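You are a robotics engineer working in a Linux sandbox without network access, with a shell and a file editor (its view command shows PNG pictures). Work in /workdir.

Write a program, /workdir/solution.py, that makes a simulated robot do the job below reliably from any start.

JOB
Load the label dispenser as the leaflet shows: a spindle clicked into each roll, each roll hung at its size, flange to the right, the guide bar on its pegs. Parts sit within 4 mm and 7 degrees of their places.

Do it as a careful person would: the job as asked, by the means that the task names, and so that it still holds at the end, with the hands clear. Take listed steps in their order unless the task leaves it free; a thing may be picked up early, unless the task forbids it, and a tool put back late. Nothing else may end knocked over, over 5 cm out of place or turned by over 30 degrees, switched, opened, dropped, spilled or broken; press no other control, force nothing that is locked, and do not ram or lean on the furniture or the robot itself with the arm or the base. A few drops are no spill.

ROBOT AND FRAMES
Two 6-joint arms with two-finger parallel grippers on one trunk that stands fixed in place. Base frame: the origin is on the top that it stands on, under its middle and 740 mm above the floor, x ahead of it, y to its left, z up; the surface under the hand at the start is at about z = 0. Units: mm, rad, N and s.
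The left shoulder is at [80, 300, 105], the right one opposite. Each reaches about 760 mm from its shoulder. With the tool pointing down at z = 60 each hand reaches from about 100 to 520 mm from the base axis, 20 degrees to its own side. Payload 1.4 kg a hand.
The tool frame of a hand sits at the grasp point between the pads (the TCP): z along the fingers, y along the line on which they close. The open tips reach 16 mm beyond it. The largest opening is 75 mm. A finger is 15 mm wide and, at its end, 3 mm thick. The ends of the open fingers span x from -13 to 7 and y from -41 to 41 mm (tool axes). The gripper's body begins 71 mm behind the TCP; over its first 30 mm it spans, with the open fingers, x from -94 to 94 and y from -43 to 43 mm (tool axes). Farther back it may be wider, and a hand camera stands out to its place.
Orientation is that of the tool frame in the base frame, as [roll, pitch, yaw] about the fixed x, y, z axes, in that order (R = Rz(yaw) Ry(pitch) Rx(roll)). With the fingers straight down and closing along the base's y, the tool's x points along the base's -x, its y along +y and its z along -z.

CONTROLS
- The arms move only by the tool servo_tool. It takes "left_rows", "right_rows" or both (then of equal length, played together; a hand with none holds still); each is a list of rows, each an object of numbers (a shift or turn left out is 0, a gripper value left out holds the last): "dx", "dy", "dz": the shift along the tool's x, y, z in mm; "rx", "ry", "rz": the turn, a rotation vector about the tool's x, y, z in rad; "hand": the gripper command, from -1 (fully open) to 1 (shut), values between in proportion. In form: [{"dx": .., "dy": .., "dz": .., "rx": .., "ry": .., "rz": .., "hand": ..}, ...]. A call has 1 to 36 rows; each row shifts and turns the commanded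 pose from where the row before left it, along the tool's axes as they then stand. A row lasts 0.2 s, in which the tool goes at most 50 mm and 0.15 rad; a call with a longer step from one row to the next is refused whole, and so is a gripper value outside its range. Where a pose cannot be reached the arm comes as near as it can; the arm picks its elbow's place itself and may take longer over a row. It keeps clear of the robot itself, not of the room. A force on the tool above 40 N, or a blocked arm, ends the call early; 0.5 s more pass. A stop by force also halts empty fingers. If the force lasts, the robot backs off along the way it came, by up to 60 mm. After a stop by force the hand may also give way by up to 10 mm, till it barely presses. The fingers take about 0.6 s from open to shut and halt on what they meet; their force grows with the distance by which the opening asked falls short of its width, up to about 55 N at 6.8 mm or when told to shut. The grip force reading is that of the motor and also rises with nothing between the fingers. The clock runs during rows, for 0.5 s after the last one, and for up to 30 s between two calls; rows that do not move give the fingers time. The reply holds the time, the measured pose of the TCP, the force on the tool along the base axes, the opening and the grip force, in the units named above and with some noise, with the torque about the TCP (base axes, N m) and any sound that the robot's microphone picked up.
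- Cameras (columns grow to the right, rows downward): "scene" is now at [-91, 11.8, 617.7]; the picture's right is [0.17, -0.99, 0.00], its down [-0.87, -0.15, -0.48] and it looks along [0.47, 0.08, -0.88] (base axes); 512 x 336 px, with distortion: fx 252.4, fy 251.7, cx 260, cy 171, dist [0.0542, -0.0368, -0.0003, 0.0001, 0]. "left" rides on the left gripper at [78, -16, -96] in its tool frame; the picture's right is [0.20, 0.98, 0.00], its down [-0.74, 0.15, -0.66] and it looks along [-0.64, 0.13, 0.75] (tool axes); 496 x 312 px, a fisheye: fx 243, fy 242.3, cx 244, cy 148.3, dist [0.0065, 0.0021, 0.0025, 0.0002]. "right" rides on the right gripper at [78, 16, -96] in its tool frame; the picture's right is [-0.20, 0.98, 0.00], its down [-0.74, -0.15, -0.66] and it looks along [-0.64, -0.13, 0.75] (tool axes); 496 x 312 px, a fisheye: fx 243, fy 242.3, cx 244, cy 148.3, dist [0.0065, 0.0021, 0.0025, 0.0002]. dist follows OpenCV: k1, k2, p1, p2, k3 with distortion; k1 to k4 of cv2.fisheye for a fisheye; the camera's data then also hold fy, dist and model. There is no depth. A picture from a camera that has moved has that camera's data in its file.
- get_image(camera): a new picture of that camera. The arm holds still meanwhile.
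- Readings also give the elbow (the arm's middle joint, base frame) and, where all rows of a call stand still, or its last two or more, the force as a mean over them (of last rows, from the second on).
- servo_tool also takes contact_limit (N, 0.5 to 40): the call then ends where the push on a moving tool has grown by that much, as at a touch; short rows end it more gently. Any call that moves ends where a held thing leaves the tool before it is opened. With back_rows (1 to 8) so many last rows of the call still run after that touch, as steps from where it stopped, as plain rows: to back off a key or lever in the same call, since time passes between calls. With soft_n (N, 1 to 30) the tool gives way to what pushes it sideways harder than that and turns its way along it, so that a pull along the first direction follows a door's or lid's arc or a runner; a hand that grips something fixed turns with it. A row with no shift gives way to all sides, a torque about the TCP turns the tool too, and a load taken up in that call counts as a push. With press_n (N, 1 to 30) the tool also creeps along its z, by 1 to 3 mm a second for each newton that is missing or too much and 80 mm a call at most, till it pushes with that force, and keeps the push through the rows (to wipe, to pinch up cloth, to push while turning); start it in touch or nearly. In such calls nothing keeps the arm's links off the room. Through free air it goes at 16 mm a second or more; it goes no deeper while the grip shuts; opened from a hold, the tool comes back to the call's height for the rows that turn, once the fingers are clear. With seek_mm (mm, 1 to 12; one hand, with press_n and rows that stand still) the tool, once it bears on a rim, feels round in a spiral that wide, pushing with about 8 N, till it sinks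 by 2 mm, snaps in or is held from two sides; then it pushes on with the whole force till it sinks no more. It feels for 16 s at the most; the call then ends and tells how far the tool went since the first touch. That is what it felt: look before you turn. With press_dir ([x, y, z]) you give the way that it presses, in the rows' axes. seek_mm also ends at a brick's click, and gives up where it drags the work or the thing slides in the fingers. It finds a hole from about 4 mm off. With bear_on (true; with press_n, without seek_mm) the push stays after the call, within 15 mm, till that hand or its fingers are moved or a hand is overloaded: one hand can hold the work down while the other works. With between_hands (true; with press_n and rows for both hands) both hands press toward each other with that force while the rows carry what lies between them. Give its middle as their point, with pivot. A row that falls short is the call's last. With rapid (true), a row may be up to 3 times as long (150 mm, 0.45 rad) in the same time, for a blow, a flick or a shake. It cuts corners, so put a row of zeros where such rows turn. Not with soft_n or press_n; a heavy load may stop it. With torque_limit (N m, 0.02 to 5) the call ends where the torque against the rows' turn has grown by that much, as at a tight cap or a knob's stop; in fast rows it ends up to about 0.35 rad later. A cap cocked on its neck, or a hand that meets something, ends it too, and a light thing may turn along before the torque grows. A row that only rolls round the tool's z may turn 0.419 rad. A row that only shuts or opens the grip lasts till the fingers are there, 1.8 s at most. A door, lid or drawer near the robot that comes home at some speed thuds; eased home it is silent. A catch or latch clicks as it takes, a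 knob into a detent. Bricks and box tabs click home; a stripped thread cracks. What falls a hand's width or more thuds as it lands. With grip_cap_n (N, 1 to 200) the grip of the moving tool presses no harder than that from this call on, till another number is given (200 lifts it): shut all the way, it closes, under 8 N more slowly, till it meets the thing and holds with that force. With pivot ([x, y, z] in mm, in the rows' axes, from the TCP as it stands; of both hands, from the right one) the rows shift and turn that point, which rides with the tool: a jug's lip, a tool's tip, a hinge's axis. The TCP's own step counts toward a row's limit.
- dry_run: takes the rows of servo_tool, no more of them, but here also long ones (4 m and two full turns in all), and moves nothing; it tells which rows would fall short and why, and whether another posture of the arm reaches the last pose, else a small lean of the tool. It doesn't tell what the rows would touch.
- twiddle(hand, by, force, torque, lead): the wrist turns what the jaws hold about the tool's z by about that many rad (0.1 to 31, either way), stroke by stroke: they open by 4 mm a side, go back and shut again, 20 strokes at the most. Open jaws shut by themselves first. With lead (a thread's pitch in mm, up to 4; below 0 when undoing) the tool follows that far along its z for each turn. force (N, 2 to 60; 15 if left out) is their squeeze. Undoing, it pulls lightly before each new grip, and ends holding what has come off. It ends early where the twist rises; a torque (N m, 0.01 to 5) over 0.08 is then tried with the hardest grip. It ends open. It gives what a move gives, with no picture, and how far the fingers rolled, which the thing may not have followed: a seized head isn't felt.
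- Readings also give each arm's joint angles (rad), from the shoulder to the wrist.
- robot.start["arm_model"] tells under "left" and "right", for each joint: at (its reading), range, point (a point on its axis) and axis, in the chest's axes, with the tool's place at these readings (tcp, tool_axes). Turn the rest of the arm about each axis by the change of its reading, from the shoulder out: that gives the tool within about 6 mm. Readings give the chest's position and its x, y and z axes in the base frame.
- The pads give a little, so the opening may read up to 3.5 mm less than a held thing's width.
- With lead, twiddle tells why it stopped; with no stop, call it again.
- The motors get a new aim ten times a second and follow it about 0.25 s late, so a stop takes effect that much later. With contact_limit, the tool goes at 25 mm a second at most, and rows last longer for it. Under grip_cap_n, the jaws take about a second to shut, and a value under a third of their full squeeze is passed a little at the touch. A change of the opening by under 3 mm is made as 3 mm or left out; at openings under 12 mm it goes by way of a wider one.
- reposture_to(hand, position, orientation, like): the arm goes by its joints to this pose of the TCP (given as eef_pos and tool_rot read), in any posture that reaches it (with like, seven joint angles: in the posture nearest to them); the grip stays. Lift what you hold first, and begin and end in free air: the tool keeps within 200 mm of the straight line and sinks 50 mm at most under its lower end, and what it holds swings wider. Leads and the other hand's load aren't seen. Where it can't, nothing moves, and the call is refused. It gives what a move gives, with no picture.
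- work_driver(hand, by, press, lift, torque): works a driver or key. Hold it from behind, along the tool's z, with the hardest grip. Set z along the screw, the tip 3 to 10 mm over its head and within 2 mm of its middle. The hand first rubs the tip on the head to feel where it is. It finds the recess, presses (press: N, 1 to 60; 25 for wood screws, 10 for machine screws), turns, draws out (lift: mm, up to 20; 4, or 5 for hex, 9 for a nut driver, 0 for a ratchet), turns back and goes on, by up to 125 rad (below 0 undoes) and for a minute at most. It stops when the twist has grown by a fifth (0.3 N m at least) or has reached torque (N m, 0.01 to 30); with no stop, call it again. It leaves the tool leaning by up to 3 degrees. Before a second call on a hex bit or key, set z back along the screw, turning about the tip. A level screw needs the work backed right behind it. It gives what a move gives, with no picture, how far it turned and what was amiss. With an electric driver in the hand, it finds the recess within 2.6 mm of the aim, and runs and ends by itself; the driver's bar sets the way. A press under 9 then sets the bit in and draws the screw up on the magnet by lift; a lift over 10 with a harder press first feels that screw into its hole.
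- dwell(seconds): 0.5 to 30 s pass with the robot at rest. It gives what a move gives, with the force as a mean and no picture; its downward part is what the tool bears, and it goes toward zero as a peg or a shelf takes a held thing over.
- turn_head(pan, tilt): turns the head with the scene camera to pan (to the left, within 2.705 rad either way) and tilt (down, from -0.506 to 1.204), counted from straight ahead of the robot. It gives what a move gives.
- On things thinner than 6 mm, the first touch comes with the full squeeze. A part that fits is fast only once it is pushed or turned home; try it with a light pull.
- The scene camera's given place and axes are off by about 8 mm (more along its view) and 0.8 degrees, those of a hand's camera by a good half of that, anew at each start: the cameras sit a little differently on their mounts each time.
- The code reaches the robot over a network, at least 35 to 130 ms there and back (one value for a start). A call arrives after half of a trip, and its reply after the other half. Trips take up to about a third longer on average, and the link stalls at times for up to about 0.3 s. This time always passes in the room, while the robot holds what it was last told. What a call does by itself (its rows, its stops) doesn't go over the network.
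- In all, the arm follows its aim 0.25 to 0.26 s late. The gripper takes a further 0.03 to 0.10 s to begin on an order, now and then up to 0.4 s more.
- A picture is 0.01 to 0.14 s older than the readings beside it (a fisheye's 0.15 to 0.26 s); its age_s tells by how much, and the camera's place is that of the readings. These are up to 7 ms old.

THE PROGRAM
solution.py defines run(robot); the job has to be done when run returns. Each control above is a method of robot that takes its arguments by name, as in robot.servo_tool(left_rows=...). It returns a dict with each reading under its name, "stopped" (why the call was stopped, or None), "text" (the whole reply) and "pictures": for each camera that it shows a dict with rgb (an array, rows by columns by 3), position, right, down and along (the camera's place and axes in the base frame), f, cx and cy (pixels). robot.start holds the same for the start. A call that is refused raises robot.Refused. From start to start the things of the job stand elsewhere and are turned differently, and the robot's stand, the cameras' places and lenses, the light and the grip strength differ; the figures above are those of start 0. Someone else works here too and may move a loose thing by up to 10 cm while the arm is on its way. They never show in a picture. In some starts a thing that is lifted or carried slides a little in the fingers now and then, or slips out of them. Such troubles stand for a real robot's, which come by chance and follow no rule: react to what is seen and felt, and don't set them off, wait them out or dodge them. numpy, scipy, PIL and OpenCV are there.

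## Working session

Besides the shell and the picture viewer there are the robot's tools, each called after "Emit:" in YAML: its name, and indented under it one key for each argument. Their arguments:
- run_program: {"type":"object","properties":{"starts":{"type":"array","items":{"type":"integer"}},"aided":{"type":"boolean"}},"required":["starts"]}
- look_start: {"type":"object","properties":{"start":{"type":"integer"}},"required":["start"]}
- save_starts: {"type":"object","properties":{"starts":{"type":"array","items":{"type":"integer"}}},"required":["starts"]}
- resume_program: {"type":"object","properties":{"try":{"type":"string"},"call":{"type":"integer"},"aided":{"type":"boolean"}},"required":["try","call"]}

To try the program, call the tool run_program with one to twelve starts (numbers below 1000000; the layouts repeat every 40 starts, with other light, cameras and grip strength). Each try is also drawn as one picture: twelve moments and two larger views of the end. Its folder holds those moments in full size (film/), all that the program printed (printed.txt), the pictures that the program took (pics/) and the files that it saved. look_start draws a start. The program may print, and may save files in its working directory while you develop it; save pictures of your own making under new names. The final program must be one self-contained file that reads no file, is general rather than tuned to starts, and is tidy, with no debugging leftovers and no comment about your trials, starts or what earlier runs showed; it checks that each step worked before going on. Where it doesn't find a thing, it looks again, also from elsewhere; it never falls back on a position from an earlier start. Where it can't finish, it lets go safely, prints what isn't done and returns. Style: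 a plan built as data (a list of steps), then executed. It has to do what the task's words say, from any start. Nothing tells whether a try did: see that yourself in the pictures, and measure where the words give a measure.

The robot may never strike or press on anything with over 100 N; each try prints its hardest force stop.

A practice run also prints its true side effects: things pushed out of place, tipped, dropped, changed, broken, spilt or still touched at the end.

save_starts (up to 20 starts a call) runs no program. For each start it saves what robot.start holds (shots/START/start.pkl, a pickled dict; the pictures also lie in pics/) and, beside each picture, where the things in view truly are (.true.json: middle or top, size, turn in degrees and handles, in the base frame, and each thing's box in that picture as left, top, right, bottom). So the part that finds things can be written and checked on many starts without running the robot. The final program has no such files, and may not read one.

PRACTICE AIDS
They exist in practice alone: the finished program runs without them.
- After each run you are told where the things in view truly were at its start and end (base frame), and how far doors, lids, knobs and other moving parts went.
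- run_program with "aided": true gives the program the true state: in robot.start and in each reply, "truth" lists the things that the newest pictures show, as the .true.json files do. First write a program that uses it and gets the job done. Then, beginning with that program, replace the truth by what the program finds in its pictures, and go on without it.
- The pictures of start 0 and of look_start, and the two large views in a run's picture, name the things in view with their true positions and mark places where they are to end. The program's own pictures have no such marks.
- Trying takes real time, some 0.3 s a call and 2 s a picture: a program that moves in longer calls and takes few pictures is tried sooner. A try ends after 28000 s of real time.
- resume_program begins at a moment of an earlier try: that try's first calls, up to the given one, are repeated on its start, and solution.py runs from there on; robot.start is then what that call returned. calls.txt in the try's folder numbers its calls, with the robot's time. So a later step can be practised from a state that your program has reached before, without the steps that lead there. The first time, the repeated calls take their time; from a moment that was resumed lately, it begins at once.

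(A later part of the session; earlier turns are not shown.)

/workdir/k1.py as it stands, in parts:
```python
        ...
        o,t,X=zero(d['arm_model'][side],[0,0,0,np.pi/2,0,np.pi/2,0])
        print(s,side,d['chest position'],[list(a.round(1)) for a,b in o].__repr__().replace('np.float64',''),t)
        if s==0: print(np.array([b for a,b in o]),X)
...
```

```bash
cd /workdir && cat runs/021_start3/trace.txt | sed "s/'centre': //; s/'yaw'://; s/'tilt'://; s/\.0,/,/g; s/np.float64//" | grep -v -e "sight .*block" | cut -c1-150
```

```text
[0s c454 p0] == put the guide bar on its pegs
[761s c457 p457]   sight guide bar 0.9 [169.36 -61.13   6.2 ] 0 err [-2.6  1.9  0.2] t0 {[172, -63, 6.0],  106,  0}
[761s c457 p457] == put the guide bar on its pegs
[761s c457 p457] guide bar take R w14z4t20x111 tilt20 c2.4
[768s c461 p461]   sight guide bar 0.9 [172.8  -61.44   6.18] 0 err [0.8 1.6 0.2] t0 {[172, -63, 6.0],  106,  0}
[774s c465 p461]   shut right 13.1 {[172, -62, 6.0],  105,  0}
[779s c469 p469]   in hand 0.84 [ 1.29 -0.07 -0.01  0.62 -0.06  0.17] err [0.7 1.7 0.3] t0 {[171, -62, 64.0],  105,  0}
[779s c469 p469] == put the guide bar on its pegs
[779s c469 p469] guide bar put R w14z3t20x112 tilt20 c2.9
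[783s c472 p472]   in hand 0.86 [-2.49 -0.56  4.19  0.94 -1.35  0.36] err [-0.9  1.6 -5.6] t1 {[305, -31, 81.0],  85,  1}
[783s c472 p472]   sight dispenser 0.64 [343.78 -27.09   0.08] 0 err [-0.7  2.9  0.1] t0 {[305, -31, 81.0],  85,  1}
[786s c475 p475]   in hand 0.87 [ 0.07  0.1   0.37  0.58 -0.46  0.29] err [ 0.1  1.8 -4.8] t2 {[306, -27, 60.0],  85,  2}
[786s c475 p475]   sight dispenser 0.7 [344.51 -27.6   -0.07] 0 err [ 0.1  2.3 -0.1] t0 {[306, -27, 60.0],  85,  2}
[791s c480 p475]       glide [ 0.91  0.07  0.86  0.39 -0.35  0.17]
[792s c481 p475]       glide [-0.2  -0.08 -0.02 -0.    0.08 -0.05]
[796s c484 p475]    lower [-0.71 -1.06  2.89] [-0.4  0.2  0.5] {[302, -27, 43.0],  86,  5}
[797s c485 p475]    lower [-0.25 -0.34 -1.75] [ 0.9 -1.6  2.1] {[304, -27, 38.0],  86,  5}
[801s c486 p475]    swept (0, (0.16610280831060809)) [ 0.13 -0.81  8.15] {[304, -27, 34.0],  86,  3}
[804s c487 p475]    swept (1.6, (0.33720187841861293)) [ 0.71 -0.8   8.34] {[304, -26, 34.0],  86,  3}
[809s c488 p475]    swept (-1.6, (-0.5493080879702592)) [-0.48 -0.78  7.78] {[304, -27, 33.0],  85,  3}
[812s c490 p475]    lower [ 0.51 -1.01 -0.95] [-1.6  0.4  2.9] {[304, -26, 25.0],  86,  3}
[816s c494 p494]   sight dispenser 0.72 [345.9  -29.54   0.56] 0 err [1.4 0.6 0.5] t0 {[304, -27, 21.0],  86,  0}
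[816s c494 p494]   sight guide bar 0.7 [305.92 -25.86  21.1 ] 0 err [1.9 1.1 0.1] t0 {[304, -27, 21.0],  86,  0}
[816s c494 p494] == check the work, with the hands clear
[823s c497 p497]   sight dispenser 0.63 [343.91 -27.38   0.46] 0 err [-0.7  2.5  0.4] t0 {[304, -27, 21.0],  86,  0}
[829s c500 p500]   sight dispenser 0.72 [343.64 -26.85   0.16] 0 err [-0.8  3.   0.2] t0 {[304, -27, 21.0],  86,  0}
[829s c500 p500]   sight guide bar 0.89 [303.66 -23.52  20.44] 0 err [-0.3  3.5 -0.6] t0 {[304, -27, 21.0],  86,  0}
[829s c500 p500]   sight white roll 0.57 [349.74  44.97  51.69] 91 err [-0.3  2.  -0.3] t90 {[304, -27, 21.0],  86,  0}
[829s c500 p500]   sight black roll 0.65 [343.94 -26.54  50.81] 91 err [-0.1  2.5 -1.2] t90 {[304, -27, 21.0],  86,  0}
[829s c500 p500]   sight blue roll 0.63 [339.63 -97.52  50.39] 90 err [ 0.6  2.5 -1.6] t90 {[304, -27, 21.0],  86,  0}
```

```bash
cd /workdir && wc -l src/*.py && cat bld.sh e.py rs.sh r.py tr.sh mk.sh && cat src/a_geom.py src/c_things.py
```

```text
  194 src/a_geom.py
  204 src/b_vision.py
   88 src/c_things.py
   99 src/d_arm.py
  186 src/e_motion.py
  135 src/f_find.py
  275 src/g_cell.py
  116 src/h_calib.py
  161 src/i_grips.py
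  212 src/j_skills.py
  218 src/k_steps.py
 1888 total
#!/bin/bash
cat /workdir/src/*.py /workdir/dev.py "$@" > /workdir/solution.py; python3 -m py_compile /workdir/solution.py
_run=run
def run(robot):
    global LOG,MOST_TROUBLES
    LOG=open('trace.txt','w'); MOST_TROUBLES=3
    _run(Counted(robot))
#!/bin/bash
# dev: build for a resume: rs.sh RUN CALL
echo "RUN,CALL='$1',$2" > /tmp/rc.py; /workdir/bld.sh /tmp/rc.py /workdir/r.py
_trace=trace
def trace(*a):
    t=true('guide bar')
    _trace(*a,*([{k:v for k,v in t.items() if k in('centre','yaw','tilt')}] if t and str(a[0]).startswith('  ') and 'glide' not in str(a[0]) else []))
def run(robot):
    global LOG,MOST_TROUBLES
    LOG=open('trace.txt','w'); MOST_TROUBLES=2
    r=Counted(robot); c,d=undump(f'/workdir/runs/{RUN}/cell_{CALL}.pkl',r); CLOCK['n']=CALL
    for a in c.arms.values(): a.read(robot.start)
    print([s.text for s in execute(c)])
#!/bin/bash
# dev: condensed trace
grep -v -e "sight" -e "^\[.*\] \(left\|right\|scene\) " -e " glide " /workdir/runs/$1*_start$2/trace.txt | awk '{k=$0; sub(/^\[[^]]*\] /,"",k); if (k!=p || k !~ /^==/) print; if (k ~ /^==/) p=k}' | cut -c1-150
#!/bin/bash
# dev: run a script after the sources
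cat /workdir/src/*.py /workdir/dev.py "$1" > /tmp/t_$$.py; shift; OMP_NUM_THREADS=1 OPENBLAS_NUM_THREADS=1 python3 /tmp/t_$$.py "$@"
import copy
import itertools
from collections import namedtuple
from contextlib import suppress
from functools import lru_cache

import cv2
import numpy as np
from scipy import ndimage
from scipy.linalg import block_diag
from scipy.optimize import least_squares
from scipy.spatial import ConvexHull
from scipy.spatial.transform import Rotation


class Trouble(Exception):
    """A step did not go as meant; the text says what was seen or felt."""


# ---------------------------------------------------------------- poses (mm, rad, 4 x 4 matrices)

DEG = np.pi / 180
EX, EY, EZ = np.eye(3)


def unit(v):
    v = np.asarray(v, float)
    return v / np.maximum(np.linalg.norm(v, axis=-1, keepdims=True), 1e-9)


def norm(v):
    return float(np.linalg.norm(v))


def pose(R=None, p=(0, 0, 0)):
    T = np.eye(4)
    if R is not None:
        T[:3, :3] = R
    T[:3, 3] = p
    return T


def shift(x=0.0, y=0.0, z=0.0):
    return pose(None, (x, y, z))


def turn(vector):
    return pose(cv2.Rodrigues(np.asarray(vector, float))[0])


def turn_of(T):
    return Rotation.from_matrix(T[:3, :3]).as_rotvec()


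def inv(T):
    return pose(T[:3, :3].T, -T[:3, :3].T @ T[:3, 3])


def apply(T, points):
    return np.asarray(points, float) @ T[:3, :3].T + T[:3, 3]


def nudge(T, d):
    """T shifted by d[:3] and turned by d[3:] about its own origin, both along the outer axes."""
    return pose(turn(d[3:])[:3, :3] @ T[:3, :3], T[:3, 3] + d[:3])


def gap(A, B):
    """The nudge that takes B to A."""
    return np.r_[A[:3, 3] - B[:3, 3], turn_of(A @ inv(B))]


def apart(A, B):
    return norm(A[:3, 3] - B[:3, 3])


def frame(p, z, y=EY):
    """The pose at p with this z axis, its y axis as near to y as can be."""
    z = unit(z)
    x = np.cross(y, z)
    x = unit(x if norm(x) > 1e-6 else np.cross(np.roll(z, 1) + 0.1, z))
    return pose(np.column_stack([x, np.cross(z, x), z]), p)


def heading(angle, tilt=np.pi / 2):
    """The direction that leans from straight up by tilt, toward this angle about z."""
    return np.array([np.cos(angle) * np.sin(tilt), np.sin(angle) * np.sin(tilt), np.cos(tilt)])


def angle_between(a, b):
    return float(np.arccos(np.clip(unit(a) @ unit(b), -1, 1)))


def around(n):
    return np.arange(n) * 2 * np.pi / n


# ---------------------------------------------------------------- solids and shapes

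class Solid:
    """A convex body of one colour."""

    def __init__(self, corners, colour=None, planes=None):
        self.corners, self.colour = np.asarray(corners, float), colour
        self.planes = np.unique(ConvexHull(corners).equations.round(4), axis=0) if planes is None else planes

    def moved(self, T):
        normals = self.planes[:, :3] @ T[:3, :3].T
        return Solid(apply(T, self.corners), self.colour, np.c_[normals, self.planes[:, 3] - normals @ T[:3, 3]])

    def distance(self, points):
        return (self.planes[:, :3] @ points.T + self.planes[:, 3:]).max(0)

    def entry(self, eye, rays, grow=0.0):
        """At which multiple of each ray from the eye the solid, grown a little, begins; inf for a miss."""
        start = self.planes[:, :3] @ eye + self.planes[:, 3] - grow
        rate = self.planes[:, :3] @ rays.T
        t = -start[:, None] / np.where(np.abs(rate) < 1e-9, 1e-9, rate)
        near, far = np.where(rate < 0, t, 0).max(0), np.where(rate >= 0, t, np.inf).min(0)
        return np.where(near < far, near, np.inf)

    def skin(self, step):
        """Points all over the surface, about a step apart; the corners are among them."""
        points = [self.corners]
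        for a, b, c in self.corners[ConvexHull(self.corners).simplices]:
            n = int(2 * max(norm(a - b), norm(b - c), norm(c - a)) / step) + 1
            i, j = np.nonzero(np.add.outer(np.arange(n + 1), np.arange(n + 1)) <= n)
            points.append(a + np.outer(i, b - a) / n + np.outer(j, c - a) / n)
        points = np.vstack(points)
        faces = (np.abs(points @ self.planes[:, :3].T + self.planes[:, 3]) < 0.05).sum(1)
        points = points[np.argsort(-faces, kind="stable")]
        first = np.unique(np.floor(points / step), axis=0, return_index=True)[1]
        return np.vstack([self.corners, points[first]])


def box(xs, ys, zs, colour=None):
    return Solid(list(itertools.product(xs, ys, zs)), colour)


def line(a, b, step=3.0):
    """Points along an edge, each followed by the edge's direction."""
    a, b = np.array(a, float), np.array(b, float)
    n = max(1, int(round(norm(b - a) / step)))
    return np.c_[a + (b - a) * ((np.arange(n) + 0.5) / n)[:, None], np.tile(unit(b - a), (n, 1))]


def chain(corners, step=3.0):
    return np.vstack([line(a, b, step) for a, b in zip(corners, corners[1:])])


def rectangle(xs, ys, z, step=4.0):
    return chain([(xs[i], ys[j], z) for i, j in ((0, 0), (1, 0), (1, 1), (0, 1), (0, 0))], step)


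def circle(x, y, z, radius, n=None):
    a = around(n or int(12 + 1.5 * radius))
    c, s, o = np.cos(a), np.sin(a), np.zeros(len(a))
    return np.c_[np.c_[c, s, o] * radius + (x, y, z), -s, c, o]


class Drum(Solid):
    """A round solid along z, with the radius r0 at z0 and r1 at z1."""

    def __init__(self, r0, z0, r1, z1, colour=None, x=0.0, y=0.0):
        self.wall = x, y, r0, z0, r1, z1
        self.rims = np.vstack([circle(x, y, z0, r0), circle(x, y, z1, r1)])
        n = 24 if r0 > 15 else 16
        super().__init__(np.vstack([circle(x, y, z0, r0, n), circle(x, y, z1, r1, n)])[:, :3], colour)

    def flanks(self, eye):
        """The two lines along which the wall turns away from the eye."""
        x, y, r0, z0, r1, z1 = self.wall
        e = eye - (x, y, z0)
        cosine = (r0 + (r1 - r0) * e[2] / (z1 - z0)) / max(np.hypot(e[0], e[1]), 1e-6)
        ways = [heading(np.arctan2(e[1], e[0]) + side * np.arccos(cosine)) for side in (-1, 1) if abs(cosine) < 0.97]
        return [line(r0 * way + (x, y, z0), r1 * way + (x, y, z1), 2.0) for way in ways]


class Shape:
    """A kind of thing: its solids, the edges that show on it, and thin marks that only have a colour."""

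    def __init__(self, solids, edges=(), marks=()):
        self.solids, self.marks = list(solids), list(marks)
        self.drums = [s for s in self.solids if isinstance(s, Drum)]
        self.edges = np.vstack(list(edges) + [d.rims for d in self.drums])
        self.corners = np.vstack([s.corners for s in self.solids])
        self.radius = np.linalg.norm(self.edges[:, :3], axis=1).mean()

    def outline(self, eye):
        """The edge points that are seen from the eye, with their directions."""
        points = np.vstack([self.edges] + [f for d in self.drums for f in d.flanks(eye)])
        return points[np.min([s.entry(eye, points[:, :3] - eye, -0.2) for s in self.solids], axis=0) > 1]


# ---------------------------------------------------------------- the things of the job

ROLL_RADIUS, ROLL_HALF = 28.0, 10.0
SEATED = 2.0            # how far a clicked spindle's middle lies from its roll's, toward the flange
SLOT_PITCH, SLOT_HEIGHT, PEG = 72.0, 51.5, np.array([108.0, -40.0, 14.6])
HOLE_PITCH, BLOCK_HEIGHT = 80.0, 18.0


def spindle_solids(z=0.0, p=(5.8, 11.0, 8.2, 11.8, -7.6, 9.0, -10.0, 5.8)):
    rs, f1, f0, rb, b1, rc, b0, rl = p
    return [Drum(r0, z0 + z, r1, z1 + z, "orange") for r0, z0, r1, z1 in (
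        (rs, f1, rs, 25.5), (20, f0, 20, f1), (rl, -25.5, rl, b0), (rb, b1, rb, f0), (rc, b0, rb, b1))]


def roll_shape(colour, loaded=False, p=(28, 14, 12)):
    ro, rc, rb = p
    rings = [circle(0, 0, z, r) for z in (-ROLL_HALF, ROLL_HALF) for r in (rc, rb)]
    core = Drum(rc, -ROLL_HALF - 0.1, rc, ROLL_HALF + 0.1, "card")
    return Shape([Drum(ro, -ROLL_HALF, ro, ROLL_HALF, colour)] + spindle_solids(SEATED)[:3 * loaded], rings, [core])


def block_shape(half, hole):
    xs, ys, places = (-115, 115), (-half, half), (-HOLE_PITCH, 0, HOLE_PITCH)
    return Shape([box(xs, ys, (0, BLOCK_HEIGHT), "pine")],
                 [rectangle(xs, ys, z, 6) for z in (0, BLOCK_HEIGHT)] + [circle(x, 0, BLOCK_HEIGHT, hole) for x in places],
                 [Drum(hole, 1, hole, BLOCK_HEIGHT + 0.1, "hole", x) for x in places])


def bar_shape(p=(118, 7, 6, 3.2, 108)):
    l, w, h, r, x0 = p
    xs, ys = (-l, l), (-w, w)
    return Shape([box(xs, ys, (-h, h), "red")],
                 [rectangle(xs, ys, z) for z in (-h, h)] + [circle(x, 0, z, r) for x in (-x0, x0) for z in (-h, h)]
                 + [line((x, y, -h), (x, y, h)) for x in xs for y in ys])


def dispenser_shape(p=(10.5, 13.5, 5, 28, 16, 6.4, 45.6, 57.5, 9.2, 20, -70, -50.6, 7.5, 14.6, 2.8, 33, 63, -40, 108)):
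    """Origin under the middle slot; x runs from M to XL, y from the labels to the back."""
    plate, gi, th, wb, wt, sw, sz, cz, cw, lw, ly0, ly1, cr, ch, pr, ph, top, py, px = p
    half = [(wb, plate), (wt, top), (cw, top), (sw, cz), (sw, sz)]
    profile = half + [(-y, z) for y, z in half[::-1]]
    solids, marks = [box((-125, 125), (-70, 45), (0, plate), "grey")], []
    edges = [rectangle((-125, 125), (-70, 45), z, 6) for z in (0, plate)]
    for slot, colour in zip((-SLOT_PITCH, 0, SLOT_PITCH), ("white", "black", "blue")):
        edges.append(rectangle((slot - lw, slot + lw), (ly0, ly1), plate))
        marks.append(box((slot - lw, slot + lw), (ly0, ly1), (1, plate + 0.1), colour))
        for side in (-1, 1):
            xs = slot + side * gi, slot + side * (gi + th)
            edges += [chain([(x, y, z) for y, z in profile], 4) for x in xs]
            edges += [line((xs[0], y, z), (xs[1], y, z), 5) for y, z in profile[1:-1]]
            solids += [Solid([(x, s * y, z) for x in xs for y, z in half + [(sw, plate)]], "grey") for s in (-1, 1)]
            solids.append(box(xs, (-8, 8), (plate, sz), "grey"))
    for x in (-px, px):
        solids += [Drum(cr, plate, cr, ch, "grey", x, py), Drum(pr, ch, pr, ph, "grey", x, py)]
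    return Shape(solids, edges, marks)


SPINDLE = Shape(spindle_solids())
ROLLS = {colour: roll_shape(colour) for colour in ("white", "black", "blue")}
LOADED = {colour: roll_shape(colour, True) for colour in ROLLS}
LOADING_BLOCK, SPINDLE_BLOCK = block_shape(33, 10), block_shape(22, 7)
BAR, DISPENSER = bar_shape(), dispenser_shape()
CONE, DISH = Shape([Drum(17.5, -21, 14, 21, "white")]), Shape([Drum(29, -5.5, 29, 5.5, "grey")])


class Thing:
    """T is its pose, None while that is unknown; near tells whether a hand's camera has confirmed it."""

    def __init__(self, name, shape, T=None):
        self.name, self.shape, self.T, self.near = name, shape, T, False
        self.failures, self.viewed = 0, []      # troubles with it; postures from which it was inspected

    def solids(self):
        return [] if self.T is None else [solid.moved(self.T) for solid in self.shape.solids]


def aligned(shape, T, like):
    """Of the poses in which the shape looks as at T, the one nearest to like."""
    if shape in (BAR, LOADING_BLOCK, SPINDLE_BLOCK):
        return T if T[:3, 0] @ like[:3, 0] > 0 else T @ turn(np.pi * EZ)
    flipped = shape in ROLLS.values() and T[:3, 2] @ like[:3, 2] < -0.2
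    return frame(T[:3, 3], -T[:3, 2] if flipped else T[:3, 2], like[:3, 1]) if shape.drums == shape.solids else T


def differs(A, B, mm, degrees):
    return apart(A, B) > mm or norm(turn_of(inv(A) @ B)) > degrees * DEG
```

```bash
cd /workdir && ./bld.sh e.py && cat src/d_arm.py src/e_motion.py
```

```text
# ---------------------------------------------------------------- an arm: joints and body

LIMITS = np.array([[-2.58, 3.01], [-1.535, 2.059], [0.5, 3.054], [-1.535, 1.535], [0.035, 3.106], [-2.059, 2.059]])
UPPER_ARM, FOREARM, WRIST, TOOL = 264.0, (245.0, 60.0), 74.0, (166.3, 44.0)
BASES = {"left": np.array([60.0, 300.0, 105.0]), "right": np.array([60.0, -300.0, 105.0])}
MIRROR = {"left": -1, "right": 1}
TOOL_ON_ROLL = shift(TOOL[0], 0, -TOOL[1]) @ turn(np.pi / 2 * EY)
OPEN = 75.0


def links(side, q):
    """The frames of base, upper arm, forearm, wrist and tool."""
    s = MIRROR[side]
    base = pose(None, BASES[side]) @ turn(s * q[0] * EZ)
    upper = base @ shift(20) @ turn(q[1] * EY)
    fore = upper @ shift(0, 0, UPPER_ARM) @ turn((q[2] - np.pi / 2) * EY)
    wrist = fore @ shift(FOREARM[0], 0, FOREARM[1]) @ turn(q[3] * EY) @ shift(WRIST)
    tool = wrist @ turn(s * (np.pi / 2 - q[4]) * EZ) @ turn(s * q[5] * EX) @ TOOL_ON_ROLL
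    return np.array([base, upper, fore, wrist, tool])


def joints(side, T):
    """The joint angles for a tool pose, or for many at once; nan where it is too far."""
    s, R = MIRROR[side], T[..., :3, :3]
    w = T[..., :3, 3] - TOOL[1] * R[..., 0] - TOOL[0] * R[..., 2] - BASES[side]
    yaw = np.arctan2(w[..., 1], w[..., 0])
    c, n = np.cos(yaw)[..., None], np.sin(yaw)[..., None]
    ahead, across = c * R[..., 0, :] + n * R[..., 1, :], c * R[..., 1, :] - n * R[..., 0, :]
    pitch = np.arctan2(-R[..., 2, 2], ahead[..., 2])
    u, v = np.hypot(w[..., 0], w[..., 1]) - 20 - WRIST * np.cos(pitch), w[..., 2] + WRIST * np.sin(pitch)
    a, b, d = UPPER_ARM, np.hypot(*FOREARM), np.hypot(u, v)
    with np.errstate(invalid="ignore"):
        shoulder = np.arctan2(u, v) - np.arccos((a * a + d * d - b * b) / (2 * a * d))
        elbow = np.pi - np.arccos((a * a + b * b - d * d) / (2 * a * b)) + np.arctan2(FOREARM[1], FOREARM[0])
    wrist = (pitch - shoulder - elbow + 1.5 * np.pi) % (2 * np.pi) - np.pi
    return np.stack([s * yaw, shoulder, elbow, wrist, np.pi / 2 - s * np.arcsin(np.clip(across[..., 2], -1, 1)),
                     s * np.arctan2(across[..., 0], across[..., 1])], -1)


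class Limb:
    """A solid that moves with one of an arm's frames, with points on its skin and the room that it needs."""

    def __init__(self, link, solid, step, room):
        self.link, self.solid, self.room, self.points = link, solid, room, solid.skin(step)
        self.centre = (solid.corners.min(0) + solid.corners.max(0)) / 2
        self.radius = np.linalg.norm(solid.corners - self.centre, axis=1).max()


def finger(side):
    """One finger's three pieces, with its pad at y = 0. A section: z, the far edge's x, pad's set-back, back."""
    sections = (16, -5, 0, 3), (-8, -22, 0, 8), (-35, -47, 1, 20), (-50, -80, 2, 28), (-71, -80, 2, 31)
    return [Limb(4, Solid([(x, side * y, z) for z, far, *ys in part for x in (far, 7) for y in ys]), step, room)
            for part, step, room in ((sections[:2], 2.5, 0), (sections[1:3], 4, 1), (sections[2:], 7, 3))]


FINGERS = {side: finger(side) for side in (-1, 1)}
HANDS = {side: [Limb(4, box((-94, 8), (-43, 43), (-102, -60)), 9, 4),
                Limb(4, box((8, 66), (-20, 20), (-112, -92)), 9, 4),
                Limb(4, box((62, 96), (16 * s - 16, 16 * s + 16), (-114, -80)), 7, 4),
                Limb(4, Drum(30, -195, 30, -102, x=-44), 14, 5)] for side, s in MIRROR.items()}
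ARM = [Limb(0, Drum(52, -105, 52, 35), 30, 8), Limb(1, box((-36, 36), (-46, 46), (25, 300)), 25, 8),
       Limb(2, box((-35, 60), (-46, 46), (-35, 92)), 25, 8), Limb(2, box((40, 275), (-36, 36), (28, 92)), 22, 8),
       Limb(3, box((-74, 32), (-34, 34), (-30, 78)), 16, 6)]


def hand_limbs(side, T, width, load=()):
    """The limbs of a hand at the tool pose T, each with its frame; load holds limbs with frames in the tool's."""
    return ([(limb, T) for limb in HANDS[side]] + [(limb, T @ at) for limb, at in load]
            + [(limb, T @ shift(0, s * width / 2)) for s in (-1, 1) for limb in FINGERS[s]])


def solids_of(limbs):
    return [limb.solid.moved(T) for limb, T in limbs]


class Room:
    """Solids that limbs have to keep clear of."""

    def __init__(self, solids):
        self.solids = list(solids)
        self.planes = np.vstack([s.planes for s in self.solids])
        self.starts = np.cumsum([0] + [len(s.planes) for s in self.solids[:-1]])

    def clearance(self, limbs, most=20.0, least=0.0):
        """The narrowest gap, up to most; the search ends once it is under least."""
        centres = np.array([T[:3, :3] @ limb.centre + T[:3, 3] for limb, T in limbs])
        bounds = np.maximum.reduceat(centres @ self.planes[:, :3].T + self.planes[:, 3], self.starts, axis=1)
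        bounds -= np.array([limb.radius + limb.room for limb, _ in limbs])[:, None]
        near, placed = np.argwhere(bounds < most), {}
        for i, j in near[np.argsort(bounds[tuple(near.T)])]:
            if bounds[i, j] >= most or most < least:
                break
            limb, T = limbs[i]
            if i not in placed:
                placed[i] = apply(T, limb.points)
            most = min(most, self.solids[j].distance(placed[i]).min() - limb.room)
        return most


# ---------------------------------------------------------------- moving an arm

HOME = np.array([0, -0.55, 1.75, 0.1, np.pi / 2, 0])
FRICTION = np.array([0.27, 0.55, 0.6, 0.5, 0.42, 0.42]) * DEG     # how far a joint trails its aim
EFFORT = np.array([1, 1, 1, 0.6, 0.5, 0.4])                    # how much each joint's way counts
ROW_KEYS = ("dx", "dy", "dz", "rx", "ry", "rz")


class Grip:
    """A way to hold a thing: its pose in the tool's frame, its width there, and how much this way is disliked."""

    def __init__(self, T, width, cost=0.0):
        self.T, self.width, self.cost = T, width, cost
        self.opening, self.release = min(OPEN, width + 16), width + 7


class Arm:
    """One arm: what it reads, what it was told, how it errs and what it holds."""

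    def __init__(self, robot, side):
        self.robot, self.side = robot, side
        self.read(robot.start)
        self.first, self.aim, self.friction, self.sag = self.q, self.q, FRICTION, np.zeros(6)
        self.offsets, self.footing = np.zeros(6), np.eye(4)     # how the joints and the base differ from the readings
        self.mount = inv(self.T) @ camera_pose(robot.start["pictures"][side])
        self.load = self.grip = None            # the thing held, and how

    def read(self, reply):
        R = Rotation.from_euler("xyz", reply[self.side + "_tool_rot"]).as_matrix()
        self.q = joints(self.side, pose(R, reply[self.side + "_eef_pos"]))
        self.width, self.force = reply[self.side + "_width"], np.array(reply[self.side + "_force"])
        self.readings = [list(reply[f"{self.side}_{name}"]) for name in ("eef_pos", "tool_rot", "joint angles")]

    def frames(self, q):
        return self.footing @ links(self.side, q + self.offsets)

    @property
    def T(self):
        return self.frames(self.q)[4]

    def solve(self, T):
        return joints(self.side, inv(self.footing) @ T) - self.offsets

    def leeway(self, q):
        """How far the joint nearest to its limit is from it."""
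        room = np.minimum(q - LIMITS[:, 0] + np.minimum(self.offsets, 0), LIMITS[:, 1] - q - np.maximum(self.offsets, 0))
        return np.nan_to_num(room.min(-1), nan=-1.0)

    def burden(self):
        return carried(self.load.shape, self.grip.T) if self.load else ()

    def solids(self, q=None, width=None):
        frames = self.frames(self.q if q is None else q)
        return solids_of(hand_limbs(self.side, frames[4], self.width if width is None else width)
                         + [(limb, frames[limb.link]) for limb in ARM])

    def clearance(self, q, room, width, load=(), most=20.0, least=0.0):
        """The narrowest gap between this arm at q and the room or its own base and upper arm."""
        frames = self.frames(q)
        hand = hand_limbs(self.side, frames[4], width, load)
        most = room.clearance(hand + [(limb, frames[limb.link]) for limb in ARM[1:]], most, least)
        if most >= least and norm((frames[4][:3, 3] - BASES[self.side])[:2]) < 260:
            most = Room(solids_of([(limb, frames[limb.link]) for limb in ARM[:2]])).clearance(hand, most, least)
        return most

    def rows(self, aim, pace):
        """Rows from the present aim straight through joint space, pace mm each, eased at both ends."""
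        A, B = links(self.side, self.aim)[4], links(self.side, aim)[4]
        length = max(apart(A, B), 330 * norm(turn_of(inv(A) @ B)), 480 * np.abs(aim - self.aim).max())
        for n in itertools.count(int(length / pace) + 1):
            speeds = np.minimum(np.minimum(np.arange(1, n + 1), np.arange(n, 0, -1)), 2)
            poses = [A] + [links(self.side, self.aim + (aim - self.aim) * f)[4] for f in speeds.cumsum() / speeds.sum()]
            steps = np.array([gap(inv(P) @ Q, np.eye(4)) for P, Q in zip(poses, poses[1:])])
            if (np.linalg.norm(steps.reshape(-1, 2, 3), axis=2) < (pace, 0.145)).all():
                self.aim = aim
                return [dict(zip(ROW_KEYS, step)) for step in steps.tolist()]

    def send(self, rows, **options):
        """Plays the rows; gives why they were stopped, if they were."""
        for first in range(0, len(rows), 36):
            reply = self.robot.servo_tool(**{self.side + "_rows": rows[first:first + 36]}, **options)
            self.read(reply)
            self.heard = reply["text"]
            if reply["stopped"]:
                self.aim = self.q
                return reply["stopped"]

    def move(self, postures, pace=45.0):
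        """Through these postures, each aimed at so far beyond as the joints will trail; learns how far they did."""
        rows, at, lag = [], self.q, self.aim - self.q - self.sag
        for q in postures:
            step, way = np.abs(q - at), np.sign(q - at)
            most = self.friction + (0.8 * DEG if step.max() < 0.1 else 0)
            lag = np.where(step > 0.05 * DEG, way * np.clip(way * lag, 0.8 * self.friction, most), lag)
            rows += self.rows(q + lag + self.sag, pace)
            at = q
        stopped = self.send(rows + [{}])
        if stopped:
            raise Trouble(f"the {self.side} arm was stopped: {stopped}")
        surprise = np.clip(self.aim - self.q - self.sag - way * self.friction, -0.4 * DEG, 0.4 * DEG) * (step > 2 * DEG)
        self.sag, self.friction = self.sag + 0.15 * surprise, self.friction + 0.06 * way * surprise

    def straight(self, T):
        """Postures along the straight line from here to the tool pose T."""
        step = gap(T, self.T)
        n = int(max(norm(step[:3]) / 35, norm(step[3:]) / 0.2)) + 1
        postures = [self.solve(nudge(self.T, step * (k + 1) / n)) for k in range(n)]
        if self.leeway(np.array(postures)).min() < -0.02:
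            raise Trouble(f"the {self.side} arm does not reach")
        return postures

    def glide(self, T, within=None, pace=14.0):
        """Straight to T; corrects until the readings are within so many mm across, and thrice that in height."""
        for _ in range(9):
            self.move(self.straight(T), pace)
            miss = gap(T, self.T)
            trace(*(['      glide', miss * [1, 1, 1, 57, 57, 57]] if _ > 3 else ['cone']))
            if within is None or norm(miss * (1, 1, 1 / 3, 40, 40, 40)) < within:
                break
        return norm(miss[:3])

    def open_to(self, width):
        if abs(self.width - width) > 2:
            self.send([{"hand": float(np.clip(1 - 2 * width / OPEN, -1, 1))}, {}])

    def press(self, force):
        """Pushes straight down for a moment."""
        self.send([{}] * 10, press_n=force, press_dir=(-self.T[2, :3]).tolist())
        self.aim = self.q

    def reset_aim(self):
        """After a press or a stop the motors' aim is not known: in free air, sets it to where the arm stands."""
        aim, (position, orientation, like) = self.q, self.readings
        self.read(self.robot.reposture_to(hand=self.side, position=position, orientation=orientation, like=like))
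        self.aim = aim

    def holds(self, grip):
        return grip.width - 5 < self.width < grip.width + 3


@lru_cache(maxsize=None)
def limbs_of(shape):
    return [Limb(4, solid, 4, 0) for solid in shape.solids]


def carried(shape, grip):
    return [(limb, grip) for limb in limbs_of(shape)]


def route(arm, goal, room, margin):
    """Postures from here to the goal that keep the margin, or near both ends as much as these do."""
    width, load, ends = max(arm.width, 0), arm.burden(), (arm.q, goal)
    gaps = [arm.clearance(q, room, width, load, margin, -99) - 1.5 for q in ends]

    def free(a, b):
        n = int(np.abs(a - b).max() / 0.03) + 2
        for f in sorted(range(1, n + 1), key=lambda k: -(k & -k)):
            q = a + (b - a) * f / n
            need = min(margin, *(g + 70 * np.abs(q - end).max() for g, end in zip(gaps, ends)))
            if arm.clearance(q, room, width, load, need + 0.1, need) < need:
                return False
        return True

    if free(*ends):
        return [goal]
    chance = np.random.default_rng(0)
    vias = [arm.solve(shift(0, 0, up) @ arm.frames(q)[4] @ shift(0, 0, -back))
            for q in (*ends, (arm.q + goal) / 2) for up in (0, 40, 90, 160) for back in (0, 50)]
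    vias += [chance.dirichlet((1, 1, 1)) @ np.array([*ends, HOME]) + chance.normal(0, 0.25, 6) for _ in range(70)]
    vias = [q for q in vias + [HOME] if arm.leeway(q) > 0.03]

    def length(postures):
        return np.linalg.norm(np.diff([arm.q, *postures, goal], axis=0) * EFFORT, axis=1).sum()

    first, last = [], []
    for q in sorted(vias, key=lambda via: length([via])):
        begins, finishes = free(arm.q, q), free(q, goal)
        if begins and finishes:
            return [q, goal]
        first, last = first + [q] * begins, last + [q] * finishes
    for a, b in sorted(itertools.product(first, last), key=length)[:200]:
        if free(a, b):
            return [a, b, goal]
    raise Trouble(f"the {arm.side} arm has no free way")
```

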